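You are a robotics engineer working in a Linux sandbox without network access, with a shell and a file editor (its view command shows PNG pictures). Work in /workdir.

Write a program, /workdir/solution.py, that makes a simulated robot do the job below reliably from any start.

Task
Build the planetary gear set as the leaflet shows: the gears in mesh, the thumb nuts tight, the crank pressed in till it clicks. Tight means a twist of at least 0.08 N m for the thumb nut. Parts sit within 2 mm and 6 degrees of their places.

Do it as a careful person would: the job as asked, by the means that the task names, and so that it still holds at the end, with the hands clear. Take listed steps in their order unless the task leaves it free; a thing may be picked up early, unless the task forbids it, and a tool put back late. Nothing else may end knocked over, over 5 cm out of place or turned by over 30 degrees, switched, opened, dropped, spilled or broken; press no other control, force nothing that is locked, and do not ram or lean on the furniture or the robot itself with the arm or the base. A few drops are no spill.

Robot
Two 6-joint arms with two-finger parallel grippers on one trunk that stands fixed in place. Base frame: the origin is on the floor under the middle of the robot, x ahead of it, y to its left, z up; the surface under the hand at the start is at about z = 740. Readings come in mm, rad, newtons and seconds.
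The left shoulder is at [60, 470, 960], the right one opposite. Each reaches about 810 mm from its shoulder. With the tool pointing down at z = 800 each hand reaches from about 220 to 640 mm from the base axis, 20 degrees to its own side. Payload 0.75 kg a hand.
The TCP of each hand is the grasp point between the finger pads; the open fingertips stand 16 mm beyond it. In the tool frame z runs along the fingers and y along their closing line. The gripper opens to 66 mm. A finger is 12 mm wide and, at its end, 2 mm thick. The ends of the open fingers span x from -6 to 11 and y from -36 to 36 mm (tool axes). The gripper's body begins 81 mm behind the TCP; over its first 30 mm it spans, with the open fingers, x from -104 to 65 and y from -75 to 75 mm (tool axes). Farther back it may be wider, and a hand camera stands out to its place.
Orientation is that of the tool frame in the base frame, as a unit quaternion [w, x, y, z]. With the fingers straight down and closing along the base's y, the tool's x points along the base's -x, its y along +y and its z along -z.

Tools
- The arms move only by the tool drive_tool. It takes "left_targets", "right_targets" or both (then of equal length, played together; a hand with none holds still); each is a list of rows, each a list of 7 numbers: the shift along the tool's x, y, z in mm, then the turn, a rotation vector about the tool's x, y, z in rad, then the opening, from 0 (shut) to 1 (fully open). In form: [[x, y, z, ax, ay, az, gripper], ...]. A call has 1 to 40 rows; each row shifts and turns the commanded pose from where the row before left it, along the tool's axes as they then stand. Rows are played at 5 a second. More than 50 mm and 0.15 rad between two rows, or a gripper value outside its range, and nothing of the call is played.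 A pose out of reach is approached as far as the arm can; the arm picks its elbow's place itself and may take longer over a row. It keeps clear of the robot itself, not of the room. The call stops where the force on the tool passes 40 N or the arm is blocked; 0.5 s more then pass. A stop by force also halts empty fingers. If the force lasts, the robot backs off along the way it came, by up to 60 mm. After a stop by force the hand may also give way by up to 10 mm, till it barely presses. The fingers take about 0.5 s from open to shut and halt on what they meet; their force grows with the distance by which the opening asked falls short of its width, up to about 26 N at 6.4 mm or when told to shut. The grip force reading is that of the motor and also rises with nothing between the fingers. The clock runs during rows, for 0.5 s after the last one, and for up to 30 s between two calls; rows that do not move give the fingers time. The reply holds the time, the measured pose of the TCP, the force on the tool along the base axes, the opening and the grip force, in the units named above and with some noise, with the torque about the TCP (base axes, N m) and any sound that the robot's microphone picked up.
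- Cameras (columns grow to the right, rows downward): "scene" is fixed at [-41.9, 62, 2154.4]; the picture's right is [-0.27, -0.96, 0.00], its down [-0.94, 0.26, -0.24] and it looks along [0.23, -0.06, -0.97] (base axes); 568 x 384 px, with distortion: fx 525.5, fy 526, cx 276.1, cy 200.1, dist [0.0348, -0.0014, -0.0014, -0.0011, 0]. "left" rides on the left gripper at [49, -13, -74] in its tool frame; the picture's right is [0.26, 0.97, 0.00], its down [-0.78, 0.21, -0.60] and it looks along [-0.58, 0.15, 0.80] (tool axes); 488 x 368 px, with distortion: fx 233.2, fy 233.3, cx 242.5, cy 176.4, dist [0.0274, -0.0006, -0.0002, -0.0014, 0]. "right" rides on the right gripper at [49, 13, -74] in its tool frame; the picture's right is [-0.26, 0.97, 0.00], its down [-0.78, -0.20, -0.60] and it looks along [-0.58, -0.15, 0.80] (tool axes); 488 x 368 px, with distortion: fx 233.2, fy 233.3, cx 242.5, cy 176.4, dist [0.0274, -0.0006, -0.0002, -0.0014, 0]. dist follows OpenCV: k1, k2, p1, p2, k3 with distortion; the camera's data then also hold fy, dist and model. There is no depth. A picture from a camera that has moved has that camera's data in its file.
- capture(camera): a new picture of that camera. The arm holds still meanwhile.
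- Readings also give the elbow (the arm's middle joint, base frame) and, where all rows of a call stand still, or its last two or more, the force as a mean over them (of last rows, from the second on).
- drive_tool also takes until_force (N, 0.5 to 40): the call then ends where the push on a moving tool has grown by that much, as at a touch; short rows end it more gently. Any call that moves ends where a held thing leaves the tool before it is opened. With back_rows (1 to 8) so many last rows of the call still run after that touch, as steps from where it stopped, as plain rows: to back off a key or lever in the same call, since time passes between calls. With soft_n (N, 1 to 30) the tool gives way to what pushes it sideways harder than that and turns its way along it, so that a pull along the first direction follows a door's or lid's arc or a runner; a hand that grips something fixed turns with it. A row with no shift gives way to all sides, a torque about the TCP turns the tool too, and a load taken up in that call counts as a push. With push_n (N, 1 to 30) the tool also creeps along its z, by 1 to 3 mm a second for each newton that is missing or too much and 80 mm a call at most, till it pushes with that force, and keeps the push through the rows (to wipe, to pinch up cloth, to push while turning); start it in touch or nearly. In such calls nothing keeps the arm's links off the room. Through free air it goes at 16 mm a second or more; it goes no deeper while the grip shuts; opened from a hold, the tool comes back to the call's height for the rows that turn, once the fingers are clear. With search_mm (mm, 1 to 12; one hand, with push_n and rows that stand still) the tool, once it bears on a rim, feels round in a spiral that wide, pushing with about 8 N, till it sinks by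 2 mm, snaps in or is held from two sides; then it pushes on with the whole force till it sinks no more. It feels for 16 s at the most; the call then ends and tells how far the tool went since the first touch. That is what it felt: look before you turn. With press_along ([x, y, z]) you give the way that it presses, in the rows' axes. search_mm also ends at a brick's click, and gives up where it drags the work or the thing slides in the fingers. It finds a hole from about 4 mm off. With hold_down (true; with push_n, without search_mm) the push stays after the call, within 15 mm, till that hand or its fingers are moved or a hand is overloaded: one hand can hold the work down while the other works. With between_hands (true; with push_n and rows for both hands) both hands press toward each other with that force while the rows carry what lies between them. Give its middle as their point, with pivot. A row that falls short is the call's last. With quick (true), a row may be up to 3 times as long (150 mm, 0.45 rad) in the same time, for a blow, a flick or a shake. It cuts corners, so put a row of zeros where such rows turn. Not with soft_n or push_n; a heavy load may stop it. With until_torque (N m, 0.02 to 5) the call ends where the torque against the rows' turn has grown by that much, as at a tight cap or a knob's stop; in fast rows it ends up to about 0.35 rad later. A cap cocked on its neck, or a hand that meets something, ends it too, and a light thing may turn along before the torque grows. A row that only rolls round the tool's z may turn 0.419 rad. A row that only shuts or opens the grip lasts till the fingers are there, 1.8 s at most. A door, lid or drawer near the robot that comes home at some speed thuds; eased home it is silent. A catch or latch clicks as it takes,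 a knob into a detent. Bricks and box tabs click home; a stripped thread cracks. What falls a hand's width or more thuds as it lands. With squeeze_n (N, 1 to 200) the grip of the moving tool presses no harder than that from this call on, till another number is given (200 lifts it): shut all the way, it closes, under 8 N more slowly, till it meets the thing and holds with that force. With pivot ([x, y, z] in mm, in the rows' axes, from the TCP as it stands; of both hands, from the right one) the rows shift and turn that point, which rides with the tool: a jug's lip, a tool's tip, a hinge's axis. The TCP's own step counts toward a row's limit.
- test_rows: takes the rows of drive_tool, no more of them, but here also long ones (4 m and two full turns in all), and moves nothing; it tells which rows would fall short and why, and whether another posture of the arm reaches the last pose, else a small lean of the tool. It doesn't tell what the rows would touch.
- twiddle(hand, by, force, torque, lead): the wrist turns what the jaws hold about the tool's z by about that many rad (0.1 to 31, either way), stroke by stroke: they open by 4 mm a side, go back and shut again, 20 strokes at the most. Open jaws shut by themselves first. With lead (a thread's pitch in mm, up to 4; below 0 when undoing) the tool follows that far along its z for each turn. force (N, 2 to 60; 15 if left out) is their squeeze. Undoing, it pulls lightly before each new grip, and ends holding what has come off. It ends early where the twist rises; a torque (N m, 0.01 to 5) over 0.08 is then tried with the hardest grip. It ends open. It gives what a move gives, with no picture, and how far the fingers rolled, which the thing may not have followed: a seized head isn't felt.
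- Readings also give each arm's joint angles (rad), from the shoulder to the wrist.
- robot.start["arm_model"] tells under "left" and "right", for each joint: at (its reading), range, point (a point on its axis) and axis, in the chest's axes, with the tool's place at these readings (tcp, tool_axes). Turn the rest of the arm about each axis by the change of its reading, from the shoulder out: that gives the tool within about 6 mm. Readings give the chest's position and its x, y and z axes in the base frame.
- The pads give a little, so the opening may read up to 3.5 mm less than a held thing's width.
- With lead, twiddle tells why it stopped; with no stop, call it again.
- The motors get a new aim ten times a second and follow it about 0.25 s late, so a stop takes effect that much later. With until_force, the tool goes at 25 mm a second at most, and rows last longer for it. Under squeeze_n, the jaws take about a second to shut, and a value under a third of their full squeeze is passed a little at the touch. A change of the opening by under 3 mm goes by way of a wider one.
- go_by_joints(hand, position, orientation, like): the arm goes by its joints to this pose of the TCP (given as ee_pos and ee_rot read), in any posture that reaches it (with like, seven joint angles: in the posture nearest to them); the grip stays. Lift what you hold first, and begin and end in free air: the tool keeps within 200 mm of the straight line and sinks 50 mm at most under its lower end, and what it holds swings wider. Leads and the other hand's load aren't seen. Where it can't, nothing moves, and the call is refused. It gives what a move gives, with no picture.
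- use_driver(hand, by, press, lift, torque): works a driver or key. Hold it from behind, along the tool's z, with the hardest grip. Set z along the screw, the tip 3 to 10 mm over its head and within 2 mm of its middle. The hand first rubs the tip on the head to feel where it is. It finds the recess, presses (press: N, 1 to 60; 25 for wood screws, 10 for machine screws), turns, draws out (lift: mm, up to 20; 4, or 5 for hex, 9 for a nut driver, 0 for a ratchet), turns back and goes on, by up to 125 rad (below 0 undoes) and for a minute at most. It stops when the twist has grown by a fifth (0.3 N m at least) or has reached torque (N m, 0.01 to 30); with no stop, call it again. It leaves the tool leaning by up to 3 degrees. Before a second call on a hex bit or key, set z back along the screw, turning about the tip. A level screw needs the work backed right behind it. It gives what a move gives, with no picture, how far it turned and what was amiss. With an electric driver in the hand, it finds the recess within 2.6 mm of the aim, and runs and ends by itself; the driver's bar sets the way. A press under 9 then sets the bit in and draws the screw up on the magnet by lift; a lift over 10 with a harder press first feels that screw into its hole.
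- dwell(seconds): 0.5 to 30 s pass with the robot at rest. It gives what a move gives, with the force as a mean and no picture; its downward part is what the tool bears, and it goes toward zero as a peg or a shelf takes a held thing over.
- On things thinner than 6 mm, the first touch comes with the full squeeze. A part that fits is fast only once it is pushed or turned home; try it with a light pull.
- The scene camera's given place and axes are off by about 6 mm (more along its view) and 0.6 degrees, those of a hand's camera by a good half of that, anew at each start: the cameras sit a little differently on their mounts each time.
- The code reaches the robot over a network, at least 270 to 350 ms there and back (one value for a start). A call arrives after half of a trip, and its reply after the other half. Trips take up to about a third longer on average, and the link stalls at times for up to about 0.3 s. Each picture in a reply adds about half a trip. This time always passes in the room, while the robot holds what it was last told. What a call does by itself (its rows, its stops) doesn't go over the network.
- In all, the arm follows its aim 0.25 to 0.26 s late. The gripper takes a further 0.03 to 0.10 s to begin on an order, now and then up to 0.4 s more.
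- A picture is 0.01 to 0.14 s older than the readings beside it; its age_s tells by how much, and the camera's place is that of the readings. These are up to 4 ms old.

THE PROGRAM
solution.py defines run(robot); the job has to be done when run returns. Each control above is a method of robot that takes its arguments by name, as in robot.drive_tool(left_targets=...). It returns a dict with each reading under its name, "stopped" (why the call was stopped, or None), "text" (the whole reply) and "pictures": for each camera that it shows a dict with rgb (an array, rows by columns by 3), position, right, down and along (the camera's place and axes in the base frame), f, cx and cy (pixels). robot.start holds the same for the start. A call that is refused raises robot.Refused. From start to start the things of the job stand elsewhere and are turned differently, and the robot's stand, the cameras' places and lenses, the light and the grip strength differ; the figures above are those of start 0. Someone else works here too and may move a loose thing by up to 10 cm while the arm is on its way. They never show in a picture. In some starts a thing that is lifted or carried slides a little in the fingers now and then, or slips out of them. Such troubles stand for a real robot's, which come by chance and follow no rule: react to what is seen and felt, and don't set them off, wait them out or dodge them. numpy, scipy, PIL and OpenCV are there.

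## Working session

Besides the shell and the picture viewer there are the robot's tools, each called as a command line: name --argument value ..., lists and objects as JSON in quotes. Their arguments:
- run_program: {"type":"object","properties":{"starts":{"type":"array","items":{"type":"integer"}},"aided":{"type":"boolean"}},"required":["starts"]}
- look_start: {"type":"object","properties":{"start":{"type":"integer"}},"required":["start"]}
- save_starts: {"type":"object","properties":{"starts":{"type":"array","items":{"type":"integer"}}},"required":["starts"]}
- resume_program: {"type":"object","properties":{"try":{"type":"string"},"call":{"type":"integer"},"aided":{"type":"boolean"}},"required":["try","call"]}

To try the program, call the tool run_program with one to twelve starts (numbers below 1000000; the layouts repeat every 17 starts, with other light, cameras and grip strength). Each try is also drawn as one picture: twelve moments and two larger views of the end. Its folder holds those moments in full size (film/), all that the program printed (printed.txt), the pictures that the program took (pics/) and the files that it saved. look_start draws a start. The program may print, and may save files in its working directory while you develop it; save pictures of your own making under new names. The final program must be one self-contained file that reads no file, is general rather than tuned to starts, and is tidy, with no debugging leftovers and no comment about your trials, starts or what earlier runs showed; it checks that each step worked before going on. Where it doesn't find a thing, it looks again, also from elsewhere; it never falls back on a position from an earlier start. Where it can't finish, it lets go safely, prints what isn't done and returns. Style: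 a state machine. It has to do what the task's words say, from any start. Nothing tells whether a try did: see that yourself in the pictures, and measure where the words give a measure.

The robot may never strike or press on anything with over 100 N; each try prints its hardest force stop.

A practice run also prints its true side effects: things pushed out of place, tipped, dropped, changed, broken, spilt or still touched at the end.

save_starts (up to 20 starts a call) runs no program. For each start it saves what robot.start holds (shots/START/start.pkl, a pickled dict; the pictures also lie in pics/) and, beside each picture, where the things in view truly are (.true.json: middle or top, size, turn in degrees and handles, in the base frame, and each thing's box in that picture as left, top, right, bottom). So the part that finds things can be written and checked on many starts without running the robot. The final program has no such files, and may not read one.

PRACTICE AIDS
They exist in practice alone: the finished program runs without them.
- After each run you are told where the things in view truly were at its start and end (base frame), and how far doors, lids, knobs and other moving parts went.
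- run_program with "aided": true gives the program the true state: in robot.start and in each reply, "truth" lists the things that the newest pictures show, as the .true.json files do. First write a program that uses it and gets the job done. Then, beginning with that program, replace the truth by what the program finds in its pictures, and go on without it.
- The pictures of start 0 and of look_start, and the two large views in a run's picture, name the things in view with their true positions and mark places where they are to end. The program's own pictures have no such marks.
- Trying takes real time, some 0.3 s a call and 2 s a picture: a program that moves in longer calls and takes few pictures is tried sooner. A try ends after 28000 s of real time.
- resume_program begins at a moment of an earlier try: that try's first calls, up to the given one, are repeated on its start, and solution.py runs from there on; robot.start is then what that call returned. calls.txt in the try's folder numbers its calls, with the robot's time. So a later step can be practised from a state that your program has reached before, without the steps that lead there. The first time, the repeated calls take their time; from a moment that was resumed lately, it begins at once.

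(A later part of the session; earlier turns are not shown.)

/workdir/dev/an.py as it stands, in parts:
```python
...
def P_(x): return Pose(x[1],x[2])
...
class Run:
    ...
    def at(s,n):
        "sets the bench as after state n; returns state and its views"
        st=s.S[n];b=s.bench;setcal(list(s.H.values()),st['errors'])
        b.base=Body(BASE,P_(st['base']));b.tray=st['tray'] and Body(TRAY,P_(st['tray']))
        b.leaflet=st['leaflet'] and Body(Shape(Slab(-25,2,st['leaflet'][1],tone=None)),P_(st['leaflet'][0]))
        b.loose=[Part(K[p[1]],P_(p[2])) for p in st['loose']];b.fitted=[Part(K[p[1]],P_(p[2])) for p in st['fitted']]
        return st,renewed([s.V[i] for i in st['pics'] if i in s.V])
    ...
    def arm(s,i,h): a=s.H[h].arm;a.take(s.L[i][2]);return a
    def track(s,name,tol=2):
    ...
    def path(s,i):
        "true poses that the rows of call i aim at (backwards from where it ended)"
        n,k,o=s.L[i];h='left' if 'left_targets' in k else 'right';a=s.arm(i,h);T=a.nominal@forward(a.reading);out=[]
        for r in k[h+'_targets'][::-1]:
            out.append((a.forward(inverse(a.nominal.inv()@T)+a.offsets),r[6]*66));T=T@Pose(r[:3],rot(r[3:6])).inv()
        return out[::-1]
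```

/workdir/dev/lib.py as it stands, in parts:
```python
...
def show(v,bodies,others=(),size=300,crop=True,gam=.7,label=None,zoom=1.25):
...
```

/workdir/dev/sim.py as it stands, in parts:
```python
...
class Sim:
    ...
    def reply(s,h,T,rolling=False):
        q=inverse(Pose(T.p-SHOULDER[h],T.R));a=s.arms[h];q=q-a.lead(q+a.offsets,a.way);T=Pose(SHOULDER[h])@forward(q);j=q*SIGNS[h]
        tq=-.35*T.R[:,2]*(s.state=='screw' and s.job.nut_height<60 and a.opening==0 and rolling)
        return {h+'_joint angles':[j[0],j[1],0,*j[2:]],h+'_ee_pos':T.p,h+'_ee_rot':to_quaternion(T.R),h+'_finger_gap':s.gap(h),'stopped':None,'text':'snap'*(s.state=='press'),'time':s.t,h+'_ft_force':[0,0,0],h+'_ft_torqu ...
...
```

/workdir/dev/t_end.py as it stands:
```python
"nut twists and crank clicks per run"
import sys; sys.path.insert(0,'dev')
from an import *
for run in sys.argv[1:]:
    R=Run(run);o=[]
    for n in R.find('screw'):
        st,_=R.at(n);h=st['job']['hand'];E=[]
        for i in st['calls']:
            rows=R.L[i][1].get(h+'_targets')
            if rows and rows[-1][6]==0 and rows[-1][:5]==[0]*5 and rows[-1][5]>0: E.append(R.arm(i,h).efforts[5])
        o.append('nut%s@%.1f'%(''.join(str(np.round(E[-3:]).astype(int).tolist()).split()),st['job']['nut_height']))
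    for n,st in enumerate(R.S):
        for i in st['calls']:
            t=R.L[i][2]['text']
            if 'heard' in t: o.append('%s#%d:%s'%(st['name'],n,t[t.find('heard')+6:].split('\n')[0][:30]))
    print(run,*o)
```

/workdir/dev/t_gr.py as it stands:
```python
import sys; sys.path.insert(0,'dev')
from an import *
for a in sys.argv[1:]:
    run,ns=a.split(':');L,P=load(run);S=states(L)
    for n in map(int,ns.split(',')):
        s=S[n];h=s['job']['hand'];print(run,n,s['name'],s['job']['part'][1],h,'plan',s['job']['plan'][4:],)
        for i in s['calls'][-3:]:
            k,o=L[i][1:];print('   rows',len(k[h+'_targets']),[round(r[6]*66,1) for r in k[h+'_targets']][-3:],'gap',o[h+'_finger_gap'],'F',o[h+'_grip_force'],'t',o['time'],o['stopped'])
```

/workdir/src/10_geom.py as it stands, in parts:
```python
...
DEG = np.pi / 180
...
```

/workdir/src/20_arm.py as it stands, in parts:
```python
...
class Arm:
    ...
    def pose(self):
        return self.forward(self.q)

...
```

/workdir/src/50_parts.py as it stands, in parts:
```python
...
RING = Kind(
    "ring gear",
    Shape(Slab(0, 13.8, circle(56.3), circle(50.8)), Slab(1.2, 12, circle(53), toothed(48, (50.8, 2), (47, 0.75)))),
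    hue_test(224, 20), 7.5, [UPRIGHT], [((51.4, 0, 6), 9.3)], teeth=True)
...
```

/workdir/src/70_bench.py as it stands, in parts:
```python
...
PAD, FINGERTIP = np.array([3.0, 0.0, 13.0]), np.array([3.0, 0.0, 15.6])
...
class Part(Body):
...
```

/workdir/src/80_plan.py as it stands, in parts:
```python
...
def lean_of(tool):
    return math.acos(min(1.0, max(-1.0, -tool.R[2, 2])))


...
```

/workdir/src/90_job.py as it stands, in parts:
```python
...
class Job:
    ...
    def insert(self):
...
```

View /workdir/runs/018_start50/film.png

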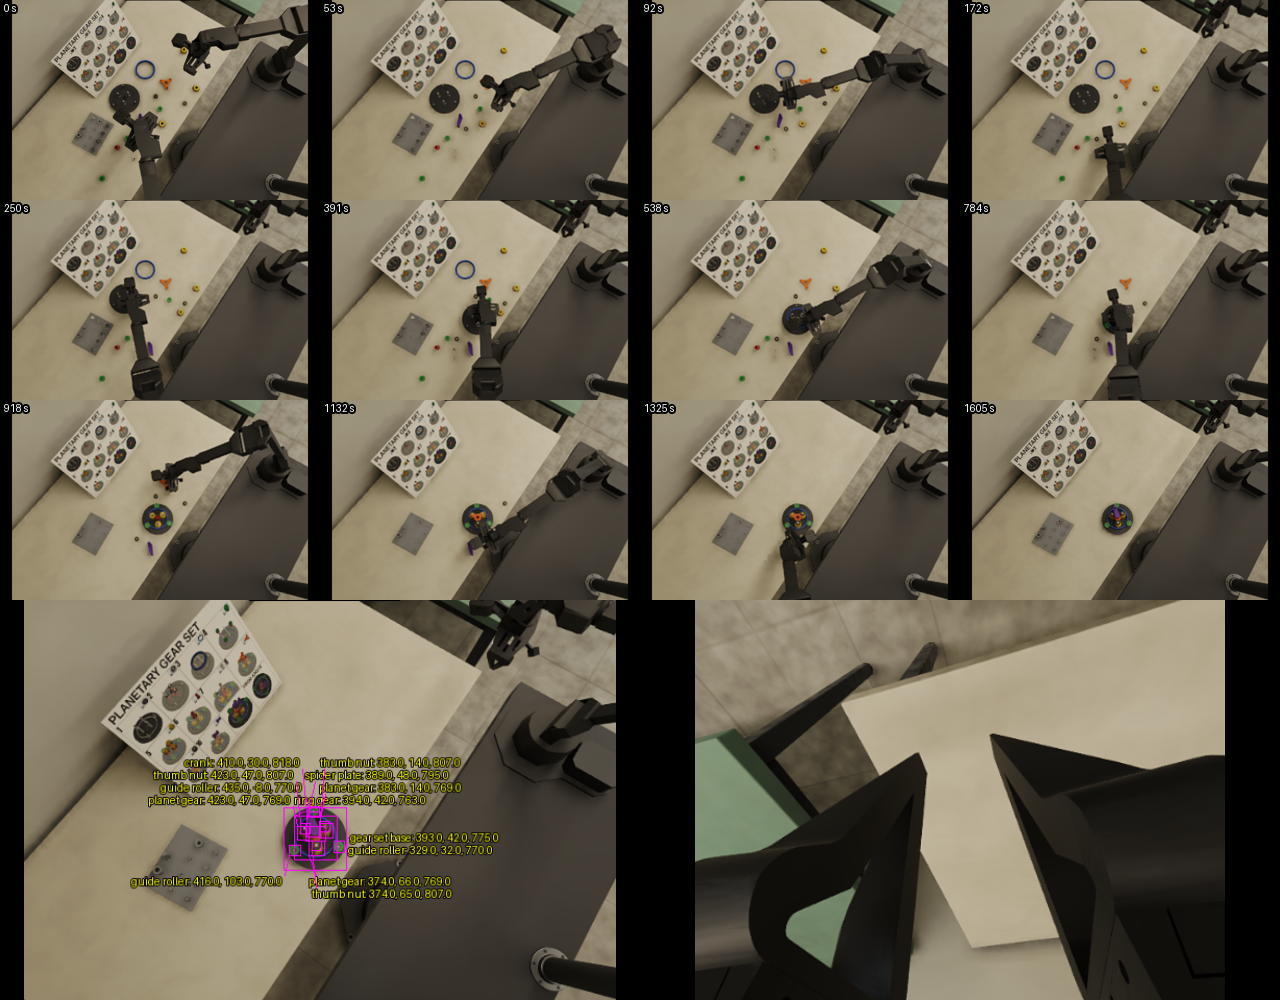

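run_program --starts '[43,34,36,39,51,33,60,53]' --aided true

```text
start 43: the program ran to its end; ended at 1526 s after 768 calls; force stops 0; side effects: none; picture: runs/019_start43/film.png
truly, at the start (base frame, mm): gear set base middle [421.0, -80.0, 775.0], turned -92.0 degrees; ball bearing middle [405.0, 252.0, 756.0], turned -91.0 degrees; ball bearing middle [404.0, 207.0, 756.0], turned -90.0 degrees; ball bearing middle [404.0, 162.0, 756.0], turned -90.0 degrees; ball bearing middle [404.0, 117.0, 756.0], turned -90.0 degrees; ring gear middle [484.0, -293.0, 747.0], turned -132.0 degrees; planet gear middle [334.0, -209.0, 751.0], turned -80.0 degrees; spacer sleeve middle [599.0, 12.0, 753.0], turned -22.0 degrees; planet gear middle [567.0, -474.0, 751.0], turned -102.0 degrees; spacer sleeve middle [347.0, 42.0, 753.0], turned -9.0 degrees; planet gear middle [322.0, -332.0, 751.0], turned -60.0 degrees; spacer sleeve middle [263.0, 162.0, 753.0], turned -154.0 degrees; guide roller middle [257.0, -92.0, 750.0], turned -52.0 degrees; guide roller middle [520.0, 308.0, 750.0], turned 126.0 degrees; guide roller middle [278.0, 53.0, 750.0], turned 143.0 degrees; sun gear middle [594.0, 228.0, 763.0], turned 5.0 degrees
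truly, at the end (base frame, mm): gear set base middle [391.0, -52.0, 775.0], turned -85.0 degrees; ring gear middle [391.0, -53.0, 763.0], turned -138.0 degrees; planet gear middle [378.0, -80.0, 769.0], turned -66.0 degrees; planet gear middle [374.0, -28.0, 769.0], turned -46.0 degrees; planet gear middle [422.0, -50.0, 769.0], turned -28.0 degrees; guide roller middle [429.0, -106.0, 770.0], turned -59.0 degrees; guide roller middle [419.0, 7.0, 770.0], turned 81.0 degrees; guide roller middle [326.0, -59.0, 770.0], turned 119.0 degrees; spider plate middle [398.0, -52.0, 795.0], turned -85.0 degrees; thumb nut middle [421.0, -50.0, 807.0], turned 101.0 degrees; thumb nut middle [374.0, -28.0, 807.0], turned -75.0 degrees; thumb nut middle [378.0, -80.0, 807.0], turned -48.0 degrees; crank middle [397.0, -33.0, 818.0], turned 71.0 degrees; peg board middle [455.0, 183.0, 764.0], turned -90.0 degrees

start 34: the program ran to its end; ended at 1654 s after 854 calls; force stops 0; side effects: none; picture: runs/019_start34/film.png
truly, at the start (base frame, mm): gear set base middle [459.0, 47.0, 775.0], turned -92.0 degrees; ball bearing middle [404.0, 352.0, 756.0], turned -90.0 degrees; ball bearing middle [404.0, 307.0, 756.0], turned -90.0 degrees; ball bearing middle [404.0, 262.0, 756.0], turned -90.0 degrees; ball bearing middle [404.0, 217.0, 756.0], turned -90.0 degrees; ring gear middle [465.0, -135.0, 747.0], turned -62.0 degrees; planet gear middle [614.0, -241.0, 751.0], turned -119.0 degrees; spacer sleeve middle [568.0, 167.0, 753.0], turned -58.0 degrees; planet gear middle [326.0, -108.0, 751.0], turned -80.0 degrees; spacer sleeve middle [321.0, 135.0, 753.0], turned -133.0 degrees; planet gear middle [373.0, -341.0, 751.0], turned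 29.0 degrees; spacer sleeve middle [288.0, 22.0, 753.0], turned -159.0 degrees; guide roller middle [226.0, 308.0, 750.0], turned -117.0 degrees; guide roller middle [290.0, 408.0, 750.0], turned 167.0 degrees; guide roller middle [439.0, 443.0, 750.0], turned 20.0 degrees; sun gear middle [242.0, 227.0, 763.0], turned -119.0 degrees
truly, at the end (base frame, mm): gear set base middle [389.0, 37.0, 775.0], turned -88.0 degrees; ring gear middle [389.0, 37.0, 763.0], turned -18.0 degrees; planet gear middle [374.0, 62.0, 769.0], turned -98.0 degrees; planet gear middle [375.0, 11.0, 769.0], turned -79.0 degrees; planet gear middle [419.0, 38.0, 769.0], turned -39.0 degrees; guide roller middle [420.0, 94.0, 770.0], turned -103.0 degrees; guide roller middle [424.0, -19.0, 770.0], turned -13.0 degrees; guide roller middle [324.0, 35.0, 770.0], turned -27.0 degrees; sun gear middle [389.0, 37.0, 776.0], turned -103.0 degrees; spider plate middle [385.0, 43.0, 795.0], turned 32.0 degrees; thumb nut middle [375.0, 10.0, 807.0], turned -126.0 degrees; thumb nut middle [373.0, 62.0, 807.0], turned -136.0 degrees; thumb nut middle [419.0, 37.0, 807.0], turned -57.0 degrees; crank middle [395.0, 17.0, 818.0], turned -75.0 degrees; peg board middle [453.0, 285.0, 764.0], turned -90.0 degrees

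start 36: the program ran to its end; ended at 1497 s after 793 calls; force stops 0; side effects: none; picture: runs/019_start36/film.png
truly, at the start (base frame, mm): gear set base middle [534.0, 91.0, 775.0], turned -85.0 degrees; ball bearing middle [504.0, 403.0, 756.0], turned -90.0 degrees; ball bearing middle [504.0, 358.0, 756.0], turned -90.0 degrees; ball bearing middle [504.0, 314.0, 756.0], turned -92.0 degrees; ball bearing middle [504.0, 268.0, 756.0], turned -90.0 degrees; ring gear middle [622.0, -101.0, 747.0], turned -116.0 degrees; planet gear middle [427.0, 269.0, 751.0], turned 20.0 degrees; spacer sleeve middle [669.0, 210.0, 753.0], turned 54.0 degrees; planet gear middle [524.0, -247.0, 751.0], turned 67.0 degrees; spacer sleeve middle [680.0, 130.0, 753.0], turned -133.0 degrees; planet gear middle [459.0, -52.0, 751.0], turned 25.0 degrees; spacer sleeve middle [551.0, 370.0, 759.0], turned 105.0 degrees; guide roller middle [352.0, 162.0, 750.0], turned -170.0 degrees; guide roller middle [391.0, -20.0, 750.0], turned 7.0 degrees; guide roller middle [398.0, 354.0, 750.0], turned -5.0 degrees; sun gear middle [608.0, 214.0, 763.0], turned 48.0 degrees
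truly, at the end (base frame, mm): gear set base middle [390.0, 51.0, 775.0], turned -76.0 degrees; ring gear middle [390.0, 51.0, 763.0], turned -51.0 degrees; planet gear middle [419.0, 58.0, 769.0], turned -10.0 degrees; planet gear middle [382.0, 23.0, 769.0], turned 112.0 degrees; planet gear middle [370.0, 73.0, 769.0], turned 52.0 degrees; guide roller middle [408.0, 114.0, 770.0], turned -171.0 degrees; guide roller middle [327.0, 35.0, 770.0], turned 14.0 degrees; guide roller middle [436.0, 4.0, 770.0], turned -31.0 degrees; spider plate middle [397.0, 53.0, 795.0], turned -76.0 degrees; thumb nut middle [370.0, 73.0, 807.0], turned -76.0 degrees; thumb nut middle [420.0, 58.0, 807.0], turned -56.0 degrees; thumb nut middle [382.0, 22.0, 807.0], turned 178.0 degrees; crank middle [380.0, 70.0, 818.0], turned 119.0 degrees; peg board middle [553.0, 335.0, 764.0], turned -90.0 degrees

start 39: the program ran to its end; ended at 1442 s after 739 calls; force stops 0; side effects: none; picture: runs/019_start39/film.png
truly, at the start (base frame, mm): gear set base middle [435.0, 86.0, 775.0], turned -84.0 degrees; ball bearing middle [404.0, 352.0, 756.0], turned -90.0 degrees; ball bearing middle [404.0, 307.0, 756.0], turned -90.0 degrees; ball bearing middle [404.0, 262.0, 756.0], turned -90.0 degrees; ball bearing middle [404.0, 217.0, 756.0], turned -90.0 degrees; ring gear middle [506.0, -115.0, 747.0], turned 60.0 degrees; planet gear middle [291.0, 208.0, 751.0], turned -98.0 degrees; spacer sleeve middle [323.0, 381.0, 753.0], turned 35.0 degrees; planet gear middle [427.0, -298.0, 751.0], turned 50.0 degrees; spacer sleeve middle [594.0, 280.0, 753.0], turned 100.0 degrees; planet gear middle [277.0, -215.0, 751.0], turned 36.0 degrees; spacer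 sleeve middle [250.0, 292.0, 753.0], turned -177.0 degrees; guide roller middle [577.0, 177.0, 750.0], turned 116.0 degrees; guide roller middle [218.0, 384.0, 750.0], turned 86.0 degrees; guide roller middle [451.0, 447.0, 750.0], turned 98.0 degrees; sun gear middle [567.0, 51.0, 763.0], turned -140.0 degrees
truly, at the end (base frame, mm): gear set base middle [395.0, 38.0, 775.0], turned -88.0 degrees; ring gear middle [396.0, 38.0, 763.0], turned 83.0 degrees; planet gear middle [426.0, 39.0, 769.0], turned -91.0 degrees; planet gear middle [380.0, 64.0, 769.0], turned 148.0 degrees; planet gear middle [382.0, 12.0, 769.0], turned 48.0 degrees; guide roller middle [330.0, 36.0, 770.0], turned 81.0 degrees; guide roller middle [430.0, -17.0, 770.0], turned -81.0 degrees; guide roller middle [426.0, 96.0, 770.0], turned 54.0 degrees; spider plate middle [391.0, 44.0, 795.0], turned 32.0 degrees; thumb nut middle [381.0, 12.0, 807.0], turned -122.0 degrees; thumb nut middle [380.0, 64.0, 807.0], turned 105.0 degrees; thumb nut middle [425.0, 39.0, 807.0], turned 152.0 degrees; crank middle [381.0, 52.0, 818.0], turned 136.0 degrees; peg board middle [453.0, 285.0, 764.0], turned -90.0 degrees

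start 51: the program ran to its end; ended at 1408 s after 747 calls; force stops 0; side effects: none; picture: runs/019_start51/film.png
truly, at the start (base frame, mm): gear set base middle [459.0, 47.0, 775.0], turned -92.0 degrees; ball bearing middle [404.0, 352.0, 756.0], turned -90.0 degrees; ball bearing middle [404.0, 307.0, 756.0], turned -90.0 degrees; ball bearing middle [404.0, 262.0, 756.0], turned -90.0 degrees; ball bearing middle [404.0, 217.0, 756.0], turned -90.0 degrees; ring gear middle [465.0, -135.0, 747.0], turned -62.0 degrees; planet gear middle [614.0, -241.0, 751.0], turned -119.0 degrees; spacer sleeve middle [568.0, 167.0, 753.0], turned -58.0 degrees; planet gear middle [326.0, -108.0, 751.0], turned -80.0 degrees; spacer sleeve middle [321.0, 135.0, 753.0], turned -133.0 degrees; planet gear middle [373.0, -341.0, 751.0], turned 29.0 degrees; spacer sleeve middle [288.0, 22.0, 753.0], turned -159.0 degrees; guide roller middle [226.0, 308.0, 750.0], turned -117.0 degrees; guide roller middle [290.0, 408.0, 750.0], turned 167.0 degrees; guide roller middle [439.0, 443.0, 750.0], turned 20.0 degrees; sun gear middle [242.0, 227.0, 763.0], turned -119.0 degrees
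truly, at the end (base frame, mm): gear set base middle [388.0, 38.0, 775.0], turned -90.0 degrees; ring gear middle [387.0, 37.0, 763.0], turned -70.0 degrees; planet gear middle [417.0, 38.0, 769.0], turned -77.0 degrees; planet gear middle [373.0, 64.0, 769.0], turned -135.0 degrees; planet gear middle [373.0, 12.0, 769.0], turned 65.0 degrees; guide roller middle [420.0, -19.0, 770.0], turned -10.0 degrees; guide roller middle [322.0, 38.0, 770.0], turned 128.0 degrees; guide roller middle [420.0, 94.0, 770.0], turned -18.0 degrees; spider plate middle [384.0, 45.0, 795.0], turned 30.0 degrees; thumb nut middle [373.0, 64.0, 807.0], turned -150.0 degrees; thumb nut middle [418.0, 38.0, 807.0], turned -119.0 degrees; thumb nut middle [372.0, 12.0, 807.0], turned -63.0 degrees; crank middle [377.0, 56.0, 818.0], turned 120.0 degrees; peg board middle [453.0, 285.0, 764.0], turned -90.0 degrees

start 33: the program ran to its end; ended at 1721 s after 857 calls; force stops 0; side effects: none; picture: runs/019_start33/film.png
truly, at the start (base frame, mm): gear set base middle [603.0, 52.0, 775.0], turned -78.0 degrees; ball bearing middle [568.0, 355.0, 756.0], turned -83.0 degrees; ball bearing middle [573.0, 310.0, 756.0], turned -83.0 degrees; ball bearing middle [579.0, 265.0, 756.0], turned -83.0 degrees; ball bearing middle [584.0, 221.0, 756.0], turned -83.0 degrees; ring gear middle [611.0, -150.0, 747.0], turned -149.0 degrees; planet gear middle [359.0, 50.0, 751.0], turned -162.0 degrees; spacer sleeve middle [670.0, 230.0, 759.0], turned -6.0 degrees; planet gear middle [498.0, -372.0, 751.0], turned -124.0 degrees; spacer sleeve middle [371.0, 272.0, 753.0], turned 55.0 degrees; planet gear middle [318.0, -217.0, 751.0], turned 9.0 degrees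; spacer sleeve middle [399.0, 238.0, 753.0], turned 24.0 degrees; guide roller middle [412.0, -8.0, 750.0], turned -108.0 degrees; guide roller middle [462.0, 213.0, 750.0], turned -135.0 degrees; guide roller middle [446.0, 436.0, 750.0], turned -116.0 degrees; sun gear middle [476.0, 279.0, 763.0], turned -48.0 degrees
truly, at the end (base frame, mm): gear set base middle [393.0, 43.0, 775.0], turned -80.0 degrees; ring gear middle [392.0, 43.0, 763.0], turned -128.0 degrees; planet gear middle [422.0, 49.0, 769.0], turned -109.0 degrees; spacer sleeve middle [383.0, 15.0, 778.0], turned -19.0 degrees; planet gear middle [373.0, 66.0, 769.0], turned -8.0 degrees; spacer sleeve middle [422.0, 48.0, 778.0], turned 22.0 degrees; planet gear middle [383.0, 15.0, 769.0], turned 30.0 degrees; spacer sleeve middle [373.0, 66.0, 778.0], turned 18.0 degrees; guide roller middle [435.0, -7.0, 770.0], turned -98.0 degrees; guide roller middle [414.0, 105.0, 770.0], turned -153.0 degrees; guide roller middle [329.0, 31.0, 770.0], turned -170.0 degrees; sun gear middle [393.0, 43.0, 776.0], turned -94.0 degrees; spider plate middle [388.0, 49.0, 795.0], turned 40.0 degrees; thumb nut middle [422.0, 48.0, 807.0], turned 63.0 degrees; thumb nut middle [383.0, 15.0, 807.0], turned -151.0 degrees; thumb nut middle [373.0, 66.0, 807.0], turned 1.0 degrees

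start 60: the program ran to its end; ended at 1468 s after 722 calls; force stops 0; side effects: none; picture: runs/019_start60/film.png
truly, at the start (base frame, mm): gear set base middle [421.0, -80.0, 775.0], turned -92.0 degrees; ball bearing middle [405.0, 252.0, 756.0], turned -91.0 degrees; ball bearing middle [404.0, 207.0, 756.0], turned -90.0 degrees; ball bearing middle [404.0, 162.0, 756.0], turned -90.0 degrees; ball bearing middle [404.0, 117.0, 756.0], turned -90.0 degrees; ring gear middle [484.0, -293.0, 747.0], turned -132.0 degrees; planet gear middle [334.0, -210.0, 751.0], turned -80.0 degrees; spacer sleeve middle [599.0, 12.0, 753.0], turned -22.0 degrees; planet gear middle [567.0, -475.0, 751.0], turned -102.0 degrees; spacer sleeve middle [347.0, 42.0, 753.0], turned -9.0 degrees; planet gear middle [322.0, -332.0, 751.0], turned -60.0 degrees; spacer sleeve middle [263.0, 162.0, 753.0], turned -154.0 degrees; guide roller middle [257.0, -92.0, 750.0], turned -52.0 degrees; guide roller middle [520.0, 308.0, 750.0], turned 126.0 degrees; guide roller middle [278.0, 53.0, 750.0], turned 143.0 degrees; sun gear middle [594.0, 228.0, 763.0], turned 5.0 degrees
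truly, at the end (base frame, mm): gear set base middle [389.0, -52.0, 775.0], turned -89.0 degrees; ring gear middle [389.0, -52.0, 763.0], turned -138.0 degrees; planet gear middle [419.0, -51.0, 769.0], turned -79.0 degrees; planet gear middle [375.0, -78.0, 769.0], turned -39.0 degrees; planet gear middle [374.0, -26.0, 769.0], turned 1.0 degrees; guide roller middle [423.0, -108.0, 770.0], turned -66.0 degrees; guide roller middle [421.0, 5.0, 770.0], turned 70.0 degrees; guide roller middle [324.0, -54.0, 770.0], turned 144.0 degrees; spider plate middle [397.0, -51.0, 795.0], turned -89.0 degrees; thumb nut middle [374.0, -26.0, 807.0], turned -104.0 degrees; thumb nut middle [375.0, -78.0, 807.0], turned -77.0 degrees; thumb nut middle [419.0, -51.0, 807.0], turned -19.0 degrees; crank middle [409.0, -56.0, 818.0], turned -13.0 degrees; peg board middle [454.0, 185.0, 764.0], turned -90.0 degrees

start 53: the program ran to its end; ended at 706 s after 359 calls; force stops 0; side effects: none; picture: runs/019_start53/film.png
truly, at the start (base frame, mm): gear set base middle [534.0, 91.0, 775.0], turned -85.0 degrees; ball bearing middle [504.0, 402.0, 756.0], turned -90.0 degrees; ball bearing middle [504.0, 357.0, 756.0], turned -90.0 degrees; ball bearing middle [504.0, 313.0, 756.0], turned -92.0 degrees; ball bearing middle [504.0, 268.0, 756.0], turned -90.0 degrees; ring gear middle [622.0, -101.0, 747.0], turned -116.0 degrees; planet gear middle [427.0, 269.0, 751.0], turned 20.0 degrees; spacer sleeve middle [669.0, 210.0, 753.0], turned 54.0 degrees; planet gear middle [524.0, -247.0, 751.0], turned 67.0 degrees; spacer sleeve middle [680.0, 130.0, 753.0], turned -133.0 degrees; planet gear middle [459.0, -52.0, 751.0], turned 25.0 degrees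; spacer sleeve middle [551.0, 370.0, 759.0], turned 104.0 degrees; guide roller middle [352.0, 162.0, 750.0], turned -170.0 degrees; guide roller middle [391.0, -20.0, 750.0], turned 7.0 degrees; guide roller middle [398.0, 354.0, 750.0], turned -5.0 degrees; sun gear middle [608.0, 214.0, 763.0], turned 48.0 degrees
truly, at the end (base frame, mm): gear set base middle [395.0, 52.0, 775.0], turned -76.0 degrees; ball bearing middle [395.0, 52.0, 755.0], turned 180.0 degrees; ball bearing middle [425.0, 60.0, 762.0], turned -120.0 degrees; ball bearing middle [375.0, 74.0, 762.0], turned -122.0 degrees; ball bearing middle [387.0, 23.0, 762.0], turned -102.0 degrees; ring gear middle [396.0, 52.0, 763.0], turned -51.0 degrees; planet gear middle [427.0, 269.0, 751.0], turned 20.0 degrees; spacer sleeve middle [669.0, 210.0, 753.0], turned 54.0 degrees; planet gear middle [524.0, -247.0, 751.0], turned 67.0 degrees; spacer sleeve middle [680.0, 130.0, 753.0], turned -133.0 degrees; planet gear middle [459.0, -52.0, 751.0], turned 25.0 degrees; spacer sleeve middle [551.0, 370.0, 759.0], turned 104.0 degrees; guide roller middle [352.0, 162.0, 750.0], turned -170.0 degrees; guide roller middle [380.0, -79.0, 750.0], turned -5.0 degrees; guide roller middle [398.0, 354.0, 750.0], turned -5.0 degrees; sun gear middle [608.0, 214.0, 763.0], turned 48.0 degrees
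Not fitted: 1 x ring gear
Not fitted: 3 x guide roller
Not fitted: 3 x planet gear
Not fitted: 1 x sun gear
Not fitted: 3 x spacer sleeve
Not fitted: 1 x spider plate
Not fitted: 3 x thumb nut
Not fitted: 1 x crank
```

```bash
cd /workdir; export OMP_NUM_THREADS=1; python dev/brief.py $(ls runs | grep ^019); python dev/t_end.py $(ls runs | grep ^019); python dev/brief.py 019_start53:55-200
```

```text
019_start33 cr> pl> ro> nu> SLIDE_BASE#28 bew1 be be be ri ri ro row1 ro pl pl pl suw1 sl sl sl sp nu N7 nu> nu N7 nu> nuw1 N7 LOOK_AROUN#227 cr> LOOK_AROUN#237 cr> cr> cr PRESS#257 EXAMINE#259 FINISH#262 t1721 
019_start34 SLIDE_BASE#4 be bew1 be be ri ro ro ro pl plw1 pl su sl sl sl spw3+9#146 EXAMINE#149 nu N7 nuP6w21+6#166 REcarry#167 nu N7 nu> nu N7 cr> cr PRESS#203 FINISH#207 t1653 
019_start36 ro> nu> nu> SLIDE_BASE#22 be be be be ri row2#74 ro ro pl pl pl su sl slw1 slw2#155 sp nu N7 nu> nu N7 nu> nu N7 cr> cr PRESS#223 FINISH#227 t1497 
019_start39 SLIDE_BASE#4 be be be be riw1 ro row1 ro pl pl pl su slw2#119 sl sl sp nu N7 nu N7 nu> nuw1 N7 cr PRESS#193 FINISH#197 t1442 
019_start43 SLIDE_BASE#4 be be be be riw1 ro ro row1 pl plw1 plw2#101 suw2#110 slw1 sl slw2#137 sp nu> nu N7 nu> nu N7 nu> nu N7 cr> cr PRESS#211 FINISH#215 t1526 
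019_start51 SLIDE_BASE#4 be be bew1 bew1 ri ro ro row1 pl pl pl su sl sl EXAMINE#131 sl sp nu N7 nu N7 nu> nu N7 cr> cr PRESS#200 FINISH#204 t1408 
019_start53 ro> nu> nu> SLIDE_BASE#22 be be bew1 be ri LOOK_AROUN#71 SEARCH_TAB#72 SEARCH_TAB#74 SEARCH_TAB#76 GIVE_UP#78 FINISH#79 t706 
019_start60 SLIDE_BASE#4 be be be be ri ro ro ro pl pl plw1 su sl sl slw1 sp nu> nu N7 nu> nu N7 nu> nu N7 cr PRESS#205 FINISH#209 t1467 
019_start33 nut[268,318,491]@59.5 nut[297,260,418]@59.5 nut[248,279,464]@59.5 press#257: snap
019_start34 nut[161,536,530]@59.4 nut[160,274,520]@59.5 nut[232,209,506]@59.5 press#203: snap
019_start36 nut[231,241,479]@59.5 nut[167,272,496]@59.4 nut[222,208,455]@59.5 press#223: snap
019_start39 nut[234,313,430]@59.5 nut[280,212,399]@59.5 nut[262,255,393]@59.5 press#193: snap
019_start43 nut[249,279,377]@59.5 nut[292,297,374]@59.5 nut[287,246,407]@59.5 press#211: snap
019_start51 nut[293,285,516]@59.5 nut[281,215,478]@59.5 nut[251,197,475]@59.5 press#200: snap
019_start53
019_start60 nut[287,267,506]@59.5 nut[275,246,508]@59.5 nut[270,288,455]@59.5 press#205: snap
019_start53 55:sight(0s load0.97 b0.86) 56:insert(12s peck1 rock0 h-1.4) 57:release(2s) 58:inspect(3s b0.88 site1.00@-0.1) 59:tick_off(0s) 
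60:choose(rin r 0s) 61:approach(12s loc0.69) 62:grasp(7s) 63:carry(6s) 64:sight(0s load0.63 b0.91) 65:insert(10s peck1 rock0 h0.1) 66:release(2s) 67:inspect(3s b0.92 site0.91@0.4) 
68:choose(rin l 0s) 69:approach(14s loc0.65) 70:grasp(10s) 71:look_around(14s) 72:search_table(64s) 
73:choose(rin l 0s) 74:search_table(65s) 
75:choose(rin l 0s) 76:search_table(65s) 
77:choose(rin l 0s) 78:give_up(0s) 79:finish(5s)
```

```bash
cd /workdir && export OMP_NUM_THREADS=1; python dev/t_gr.py 019_start53:62,70; cat src/75_search.py; cat > /tmp/a.py <<'E'
import sys; sys.path.insert(0,'dev')
from an import *
R=Run('019_start53');R.track('ring',.7);ims=[]
for n in (67,69,70,71):
    st,V=R.at(n);h=st['job']['hand'];p=P_(st['job']['part'][2])
    print(n,st['name'],p.p.round(1),(p.R[:2,2]/DEG).round(1),'base',R.bench.base.pose.p.round(1),[ (x.pose.p.round(1),(x.pose.R[:2,2]/DEG).round(1)) for x in R.bench.loose if x.kind is RING])
    for v in V[:2]: ims.append(show(v,[Part(RING,p)],[R.bench.base],size=480,label=str(n)))
    if st['name']=='grasp':
        for i in st['calls']:
            a=R.arm(i,h);print('    ',a.pose(PAD).round(1),'lean %.0f'%(lean_of(a.pose)/DEG),a.gap,a.reply[h+'_ft_force'])
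cv2.imwrite('v/a.png',np.hstack(ims[:3]))
E
python /tmp/a.py
```

```text
019_start53 62 grasp ring gear right plan [9.3, 21.3]
   rows 1 [21.3] gap 20.9 F 0.0 t 446.1 None
   rows 1 [21.3] gap 20.9 F 0.2 t 447.2 None
   rows 3 [21.3, 0.0, 0.0] gap 8.9 F 29.1 t 448.8 None
019_start53 70 grasp ring gear left plan [9.3, 21.3]
   rows 1 [21.3] gap 21.4 F 0.0 t 489.0 None
   rows 3 [21.3, 0.0, 0.0] gap 10.1 F 29.2 t 490.9 None
   rows 3 [0.0, 21.3, 21.3] gap 21.1 F 0.1 t 492.3 None


# ---------------------------------------------------------------- finding things

CELL = 4.0
GRID = np.stack(np.meshgrid(np.arange(180, 800, CELL), np.arange(-600, 600, CELL), [0.0], indexing="ij"), -1)[:, :, 0]


def top_view(views, z):
    """Saturation and value on a level plane, as most of the views show them; 0 where none does."""
    points = GRID + z * UP
    colours = np.array([view.sample(view.project(points), view.colours)[..., 1:] for view in views])
    unseen = np.array([~view.sees(points.reshape(-1, 3), [TRUNK]).reshape(GRID.shape[:2]) for view in views])
    return np.moveaxis(np.ma.median(np.ma.array(colours, mask=np.stack([unseen] * 2, -1)), 0).filled(0), -1, 0)


def best_patch(mask, outline):
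    """Where on the grid a mask is most like an outline with nothing round it, and how much."""
    half = int(norm(outline).max() * 1.3 / CELL)
    inner, outer = (cv2.fillPoly(np.zeros((2 * half + 1,) * 2, np.float32),
                                 [np.round(outline[:, ::-1] * size / CELL + half).astype(np.int32)], 1) for size in (1, 1.25))
    score = cv2.filter2D(mask.astype(np.float32), -1, inner / inner.sum() - (outer - inner) / (outer - inner).sum())
    return score.max(), GRID.reshape(-1, 3)[score.argmax()]


def find_base(views):
    _, value = top_view(views, TABLE + PLATE_TOP)
    score, spot = best_patch((value > 0) & (value < 0.55), BASE.slabs[0].loops[0])
    return Body(BASE, Pose(spot + TABLE * UP)) if score > 0.45 else None


def find_tray(views, bench):
    _, value = top_view(views, TABLE + TRAY_TOP)
    shade = np.clip((0.95 - value) / 0.15, 0, 1) * (value > 0.3) * (bench.base.distance(GRID + (TABLE + 9) * UP) > 5)
    outline = TRAY.slabs[0].loops[0]
    patches = [(*best_patch(shade, outline @ rot_z(-yaw)[:2, :2]), yaw) for yaw in np.arange(0, 180, 5) * DEG]
    _, spot, yaw = max(patches, key=lambda patch: patch[0])
    poses = [Pose(spot + TABLE * UP, rot_z(yaw + flip)) for flip in np.arange(4) * np.pi / 2]
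    stocked = Shape(*TRAY.slabs, marks=[TRAY.marks] + [BEARING.shape.marks + np.r_[peg, np.zeros(8)] for peg in TRAY_PEGS], creases=0)
    views = sorted(views, key=lambda view: -view.sees(poses[0](TRAY.skin)).mean() / norm(view.camera.p - poses[0].p) ** 0.3)
    fits = [Fit(view, Body(stocked, pose), firmness((5, 5, 0.3), (0.2, 0.2, 4)), [bench.base], (12, 8, 5, 3, 2, 1.5))
            for view in views[:3] for pose in search(view, stocked, poses, 30, keep=2)]
    fits = [fit for fit in fits if fit.quality > 0.5]
    return Body(TRAY, max(fits, key=lambda fit: fit.support).pose) if fits else None


def find_tabletop(views, bench):
    """For each grid cell, how far it lies inside the part of the table that is seen to be free to use."""
    saturation, value = top_view(views, TABLE)
    surface = ((value > 0.62) & (saturation < 0.3)).astype(np.uint8)
    things = np.vstack([body.pose(body.shape.skin) for body in bench.bodies(TRUNK) if body is not bench.leaflet])
    cv2.fillPoly(surface, [np.round((hull(things[:, :2]) - GRID[0, 0, :2]) / CELL).astype(np.int32)[:, ::-1]], 1)
    surface = cv2.morphologyEx(surface, cv2.MORPH_CLOSE, np.ones((5, 5)))
    surface[(GRID[..., :2] < things[:, :2].min(0) - 20).any(-1) | (GRID[..., :2] > things[:, :2].max(0) + 20).any(-1)] = 0
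    if bench.leaflet:
        surface[bench.leaflet.pose.inv()(GRID + TABLE * UP)[..., 2] < 0] = 0
    return CELL * cv2.distanceTransform(np.pad(surface, 1), cv2.DIST_L2, 5)[1:-1, 1:-1]


def printed_points(views):
    """Points that are recognised in two of the views."""
    sift, matcher = cv2.SIFT_create(500), cv2.BFMatcher(crossCheck=True)
    features = []
    for view in views:
        keys, looks = sift.detectAndCompute(cv2.cvtColor(view.picture["rgb"], cv2.COLOR_RGB2GRAY), None)
        if len(keys) > 10:
            rays = unit(view.ray([key.pt for key in keys]))
            free = view.sees(view.camera.p + 200 * rays)
            features += [(view.camera.p, rays[free], looks[free])] * bool(free.any())
    points = [np.zeros((0, 3))]
    for (a, rays_a, looks_a), (b, rays_b, looks_b) in combinations(features, 2):
        if 80 < norm(a - b) < 300:
            pairs = np.array([(m.queryIdx, m.trainIdx) for m in matcher.match(looks_a, looks_b)])
            u, v = rays_a[pairs[:, 0]], rays_b[pairs[:, 1]]
            normal = np.cross(u, v)
            depth = (np.cross(b - a, v) * normal).sum(1) / (normal ** 2).sum(1)
            met = (np.abs(unit(normal) @ (b - a)) < 2.5) & (norm(normal) > 0.15) & (depth > 120) & (depth < 800)
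            points.append((a + u * depth[:, None])[met])
    return np.vstack(points)


def find_leaflet(views):
    """The leaflet as a board through the printed points that lie above the table."""
    points = printed_points(views)
    points = points[points[:, 2] > TABLE + 25]
    if len(points) < 20:
        return None
    a, b, c = points[np.random.default_rng(0).integers(len(points), size=(3, 1500))]
    normals = unit(np.cross(b - a, c - a))
    flat = np.abs(points @ normals.T - (a * normals).sum(1)) < 3
    flat &= (np.abs(normals[:, 2]) < 0.8) & (norm(normals) > 0.5)
    points = points[flat[:, flat.sum(0).argmax()]]
    if len(points) < 20:
        return None
    normal = np.linalg.svd(points - points.mean(0), full_matrices=False)[2][2]
    normal *= np.sign(normal[2])
    along = unit(np.cross(UP, normal))
    slope = np.cross(normal, along)
    foot = points.mean(0) - slope * (points[:, 2].mean() - TABLE) / slope[2]
    left, right = np.sort((points - foot) @ along)[[1, -2]] + [-30, 30]
    board = Slab(-25, 2, np.array([[left, -5], [right, -5], [right, 330], [left, 330]]), tone=None)
    return Body(Shape(board), Pose(foot, np.c_[along, slope, normal]))


def blobs(view, mask):
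    """Middle pixel, area and wholeness of each patch of a mask."""
    count, _, stats, middles = cv2.connectedComponentsWithStats(mask.astype(np.uint8))
    for (x, y, width, height, area), middle in zip(stats[1:], middles[1:]):
        yield middle, area, 0 < x < mask.shape[1] - width and 0 < y < mask.shape[0] - height


def hints(view, bench):
    """Places in a view that may show a loose part: (promise, view, pixel, kinds that it could be)."""
    hue, saturation, value = np.moveaxis(view.colours, -1, 0)
    around = cv2.morphologyEx(value, cv2.MORPH_CLOSE, np.ones((45, 45)))
    masks = [(kind.colour(hue, saturation, value), [kind], 90) for kind in KINDS if kind.coloured]
    masks.append((value < 0.55 * around, [kind for kind in KINDS if not kind.coloured], 12))
    masks.append((value < 0.8 * cv2.morphologyEx(value, cv2.MORPH_CLOSE, np.ones((15, 15))), [SLEEVE], 12))
    for mask, kinds, least in masks:
        for pixel, area, whole in blobs(view, mask):
            spot = view.on_level(pixel, TABLE + 12)
            distance = norm(spot - view.camera.p)
            size = area * (distance / view.focal[0]) ** 2 / norm(view.ray(pixel)) ** 3
            if least < size < 6 * max(kind.shape.size for kind in kinds) ** 2 and distance < 520 and spot[0] > 170:
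                yield -distance - 200 * (not whole) - 2000 * (SLEEVE in kinds) - 1000 * (kinds == [SLEEVE]), view, pixel, kinds
    for top in bench.tray.pose(TRAY_PEGS + 7 * UP) if bench.tray else ():
        if view.sees(top[None])[0]:
            yield -norm(top - view.camera.p) - 1000, view, view.project(top), [BEARING]


def likeness(view, kind, fit, others):
    """How well a fitted part matches the picture in edges and colour, from 0 to 1."""
    rows, pixels, across = view.outline(Body(kind.shape, fit.pose), others)
    if fit.support < 15 or len(rows) < 10:
        return 0.0
    inside = view.colours[tuple(np.round(pixels - across).astype(int).T[::-1])]
    return fit.quality * min(1.0, kind.colour(*inside.T).mean() / 0.6)


def resting(pose, shift=3.0):
    """What is known of a part that lies on something, before it is looked at."""
    if abs(pose.R[2, 2]) > 0.99:
        return firmness((shift, shift, 0.25), (0.2, 0.2, 8))
    return firmness((shift, shift, 2.5), (8, 8, 10))


def locate(view, bench, kind, poses, span, without=None):
    """The best match for a part near the poses, and its likeness."""
    others = bench.bodies(without)
    fits = [Fit(view, Body(kind.shape, pose), resting(pose), others, (3, 2, 1.5) if abs(pose.R[2, 2]) > 0.99 else (8, 5, 5, 3, 2, 1.5))
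            for pose in search(view, kind.shape, poses, span, others, keep=4 + len(poses) // 200)]
    most = max([fit.support for fit in fits] + [1])
    return max([(likeness(view, kind, fit, others) * (fit.support / most) ** 0.3, Part(kind, fit.pose)) for fit in fits],
               key=lambda match: match[0], default=(0.0, None))


def confirmation(views, bench, part):
    """The mean likeness of a part in the three views that show its place best."""
    others = bench.bodies(part)
    near = sorted((view for view in views if view.sees(part.middle[None])[0]), key=lambda v: norm(v.camera.p - part.middle))
    scores = []
    for view in near:
        if len(scores) < 3 and visible_share(view, part, others) > (0.5 if part.kind.coloured else 0.7):
            scores.append(locate(view, bench, part.kind, [part.pose], 2, part)[0])
    return (sum(scores) + 0.1) / (len(scores) + 0.3)


def identify(views, bench, view, pixel, kind, unusual):
    """A part of the kind at a pixel and how sure that is, or (0, None)."""
    spot = view.on_level(pixel, TABLE + (20 if kind is BEARING and not unusual else min(kind.shape.height, 25) * (0.6 if kind.coloured else 0.9)))
    score, part = locate(view, bench, kind, list(kind.poses(bench.under(spot, kind), unusual)), 0.7 * kind.shape.size + 3)
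    if score < 0.42:
        return 0.0, None
    depths = [0] if abs(part.pose.R[2, 2]) > 0.99 else [0, -6, 6, 12]
    along_sight = [Part(kind, part.pose.moved(depth * unit(view.camera.p - part.middle))) for depth in depths]
    scores = [confirmation(views, bench, part) - 0.004 * abs(depth) for part, depth in zip(along_sight, depths)]
    part = along_sight[np.argmax(scores)]
    if bench.room(part.pose(part.shape.skin)) < -3 or visible_share(view, part, bench.bodies()) < 0.5:
        return 0.0, None
    if any(other.kind is not RING and norm((other.middle - part.middle)[:2]) < 12 for other in bench.loose):
        return 0.0, None
    return max(scores), part


def find_parts(views, bench, sought=KINDS, unusual=False):
    """Adds the parts that are missing, as far as the views show them."""
    wanted = {kind: bench.missing(kind) * (kind in sought) for kind in KINDS}
    found = []
    for _, view, pixel, kinds in sorted((h for view in views for h in hints(view, bench)), key=lambda hint: -hint[0]):
        open_kinds = [kind for kind in kinds if sum(score > 0.6 and part.kind is kind for score, part in found) < wanted[kind]]
        if not open_kinds:
            continue
        sight = np.array([view.on_level(pixel, TABLE + z) for z in range(18 if kinds == [BEARING] else 9, 70, 3)])
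        explained = any(body.distance(sight).min() < 2.5 for body in bench.bodies()) or any(
            part.kind in kinds and norm(sight - part.middle).min() < part.shape.size for part in bench.loose)
        if explained or not view.sees(sight[:1], [TRUNK, *filter(None, [bench.leaflet])])[0]:
            continue
        matches = [identify(views, bench, view, pixel, kind, unusual) for kind in open_kinds]
        if not unusual and kinds[0].coloured and 0 < matches[0][0] < 0.7:
            matches.append(identify(views, bench, view, pixel, kinds[0], True))
        score, part = max(matches, key=lambda match: match[0], default=(0.0, None))
        if score > 0.45:
            found.append((score, part))
            bench.loose.append(part)
    for _, part in sorted(found, key=lambda match: match[0]):
        if bench.missing(part.kind) < 0:
            bench.loose.remove(part)
ring [504. 402. 756.]#-1-53 [504. 357. 756.]#-1-26 [504. 313. 756.]#-1-35 [504. 268. 756.]#-1-44 [ 622. -101.  747.]#-1-62 [504. 358. 757.]#26-26 [424.  60. 822.]#27-27 [424.  60. 821.]#28-28 [426.  61. 815.]#29-29 [425.  60. 816.]#29-29 [424.  60. 810.]#29-29 [424.  60. 805.]#29-29 [424.  60. 762.]#29-56 [504. 313. 757.]#35-35 [374.  75. 823.]#36-36 [374.  75. 822.]#37-37 [376.  75. 816.]#38-38 [375.  74. 815.]#38-38 [375.  73. 816.]#38-38 [375.  73. 817.]#38-38 [375.  73. 814.]#38-38 [374.  73. 809.]#38-38 [374.  74. 762.]#38-70 [504. 267. 757.]#44-44 [387.  23. 824.]#45-45 [387.  23. 823.]#46-46 [387.  24. 814.]#47-47 [387.  23. 815.]#47-47 [388.  23. 816.]#47-47 [388.  23. 814.]#47-47 [387.  23. 808.]#47-47 [387.  23. 803.]#47-47 [387.  23. 797.]#47-47 [388.  23. 792.]#47-47 [387.  23. 786.]#47-47 [387.  23. 781.]#47-47 [387.  23. 776.]#47-47 [387.  23. 770.]#47-47 [387.  23. 766.]#47-47 [387.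  23. 762.]#47-79 [504. 402. 757.]#53-53 [395.  51. 775.]#54-54 [395.  52. 775.]#55-55 [396.  53. 760.]#56-56 [396.  52. 762.]#56-56 [395.  51. 761.]#56-56 [395.  51. 760.]#56-56 [395.  52. 761.]#56-56 [396.  51. 761.]#56-56 [395.  52. 757.]#56-56 [395.  52. 755.]#57-79 [425.  60. 762.]#57-79 [ 620. -102.  747.]#62-62 [394.  50. 792.]#63-63 [393.  49. 791.]#64-64 [395.  51. 768.]#65-65 [396.  51. 769.]#65-65 [396.  53. 771.]#65-65 [396.  52. 769.]#65-65 [396.  53. 770.]#65-65 [397.  53. 766.]#65-65 [397.  52. 765.]#66-70 [375.  74. 762.]#70-79 [395.  53. 769.]#70-70 [396.  52. 763.]#70-79
67 inspect [396.3  57.1 756.4] [-0.7 -0.2] base [395.2  56.  740. ] [(array([396.6,  57.2, 756.5]), array([-1.7, -0.1]))]
69 approach [396.   57.2 756.5] [-1.8 -0.2] base [395.2  56.  740. ] [(array([396. ,  57.2, 756.5]), array([-1.8, -0.2]))]
70 grasp [396.   57.2 756.5] [-1.8 -0.2] base [395.2  56.  740. ] []
     [386.5 108.2 761.4] lean 8 21.4 [0.3, 0.0, 2.6]
     [385.3 108.2 761.5] lean 8 21.4 [4.6, -4.5, -5.0]
     [386.7 106.2 763.7] lean 8 21.4 [3.6, -2.0, -4.4]
     [386.  107.3 762. ] lean 8 21.4 [-0.5, -0.2, 1.7]
     [386.  107.8 761.8] lean 8 10.1 [0.0, 0.5, 0.3]
     [385.5 107.1 761.9] lean 9 21.1 [1.6, -2.6, -0.3]
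71 look_around [396.   57.2 756.5] [-1.8 -0.2] base [395.2  56.  740. ] []
```

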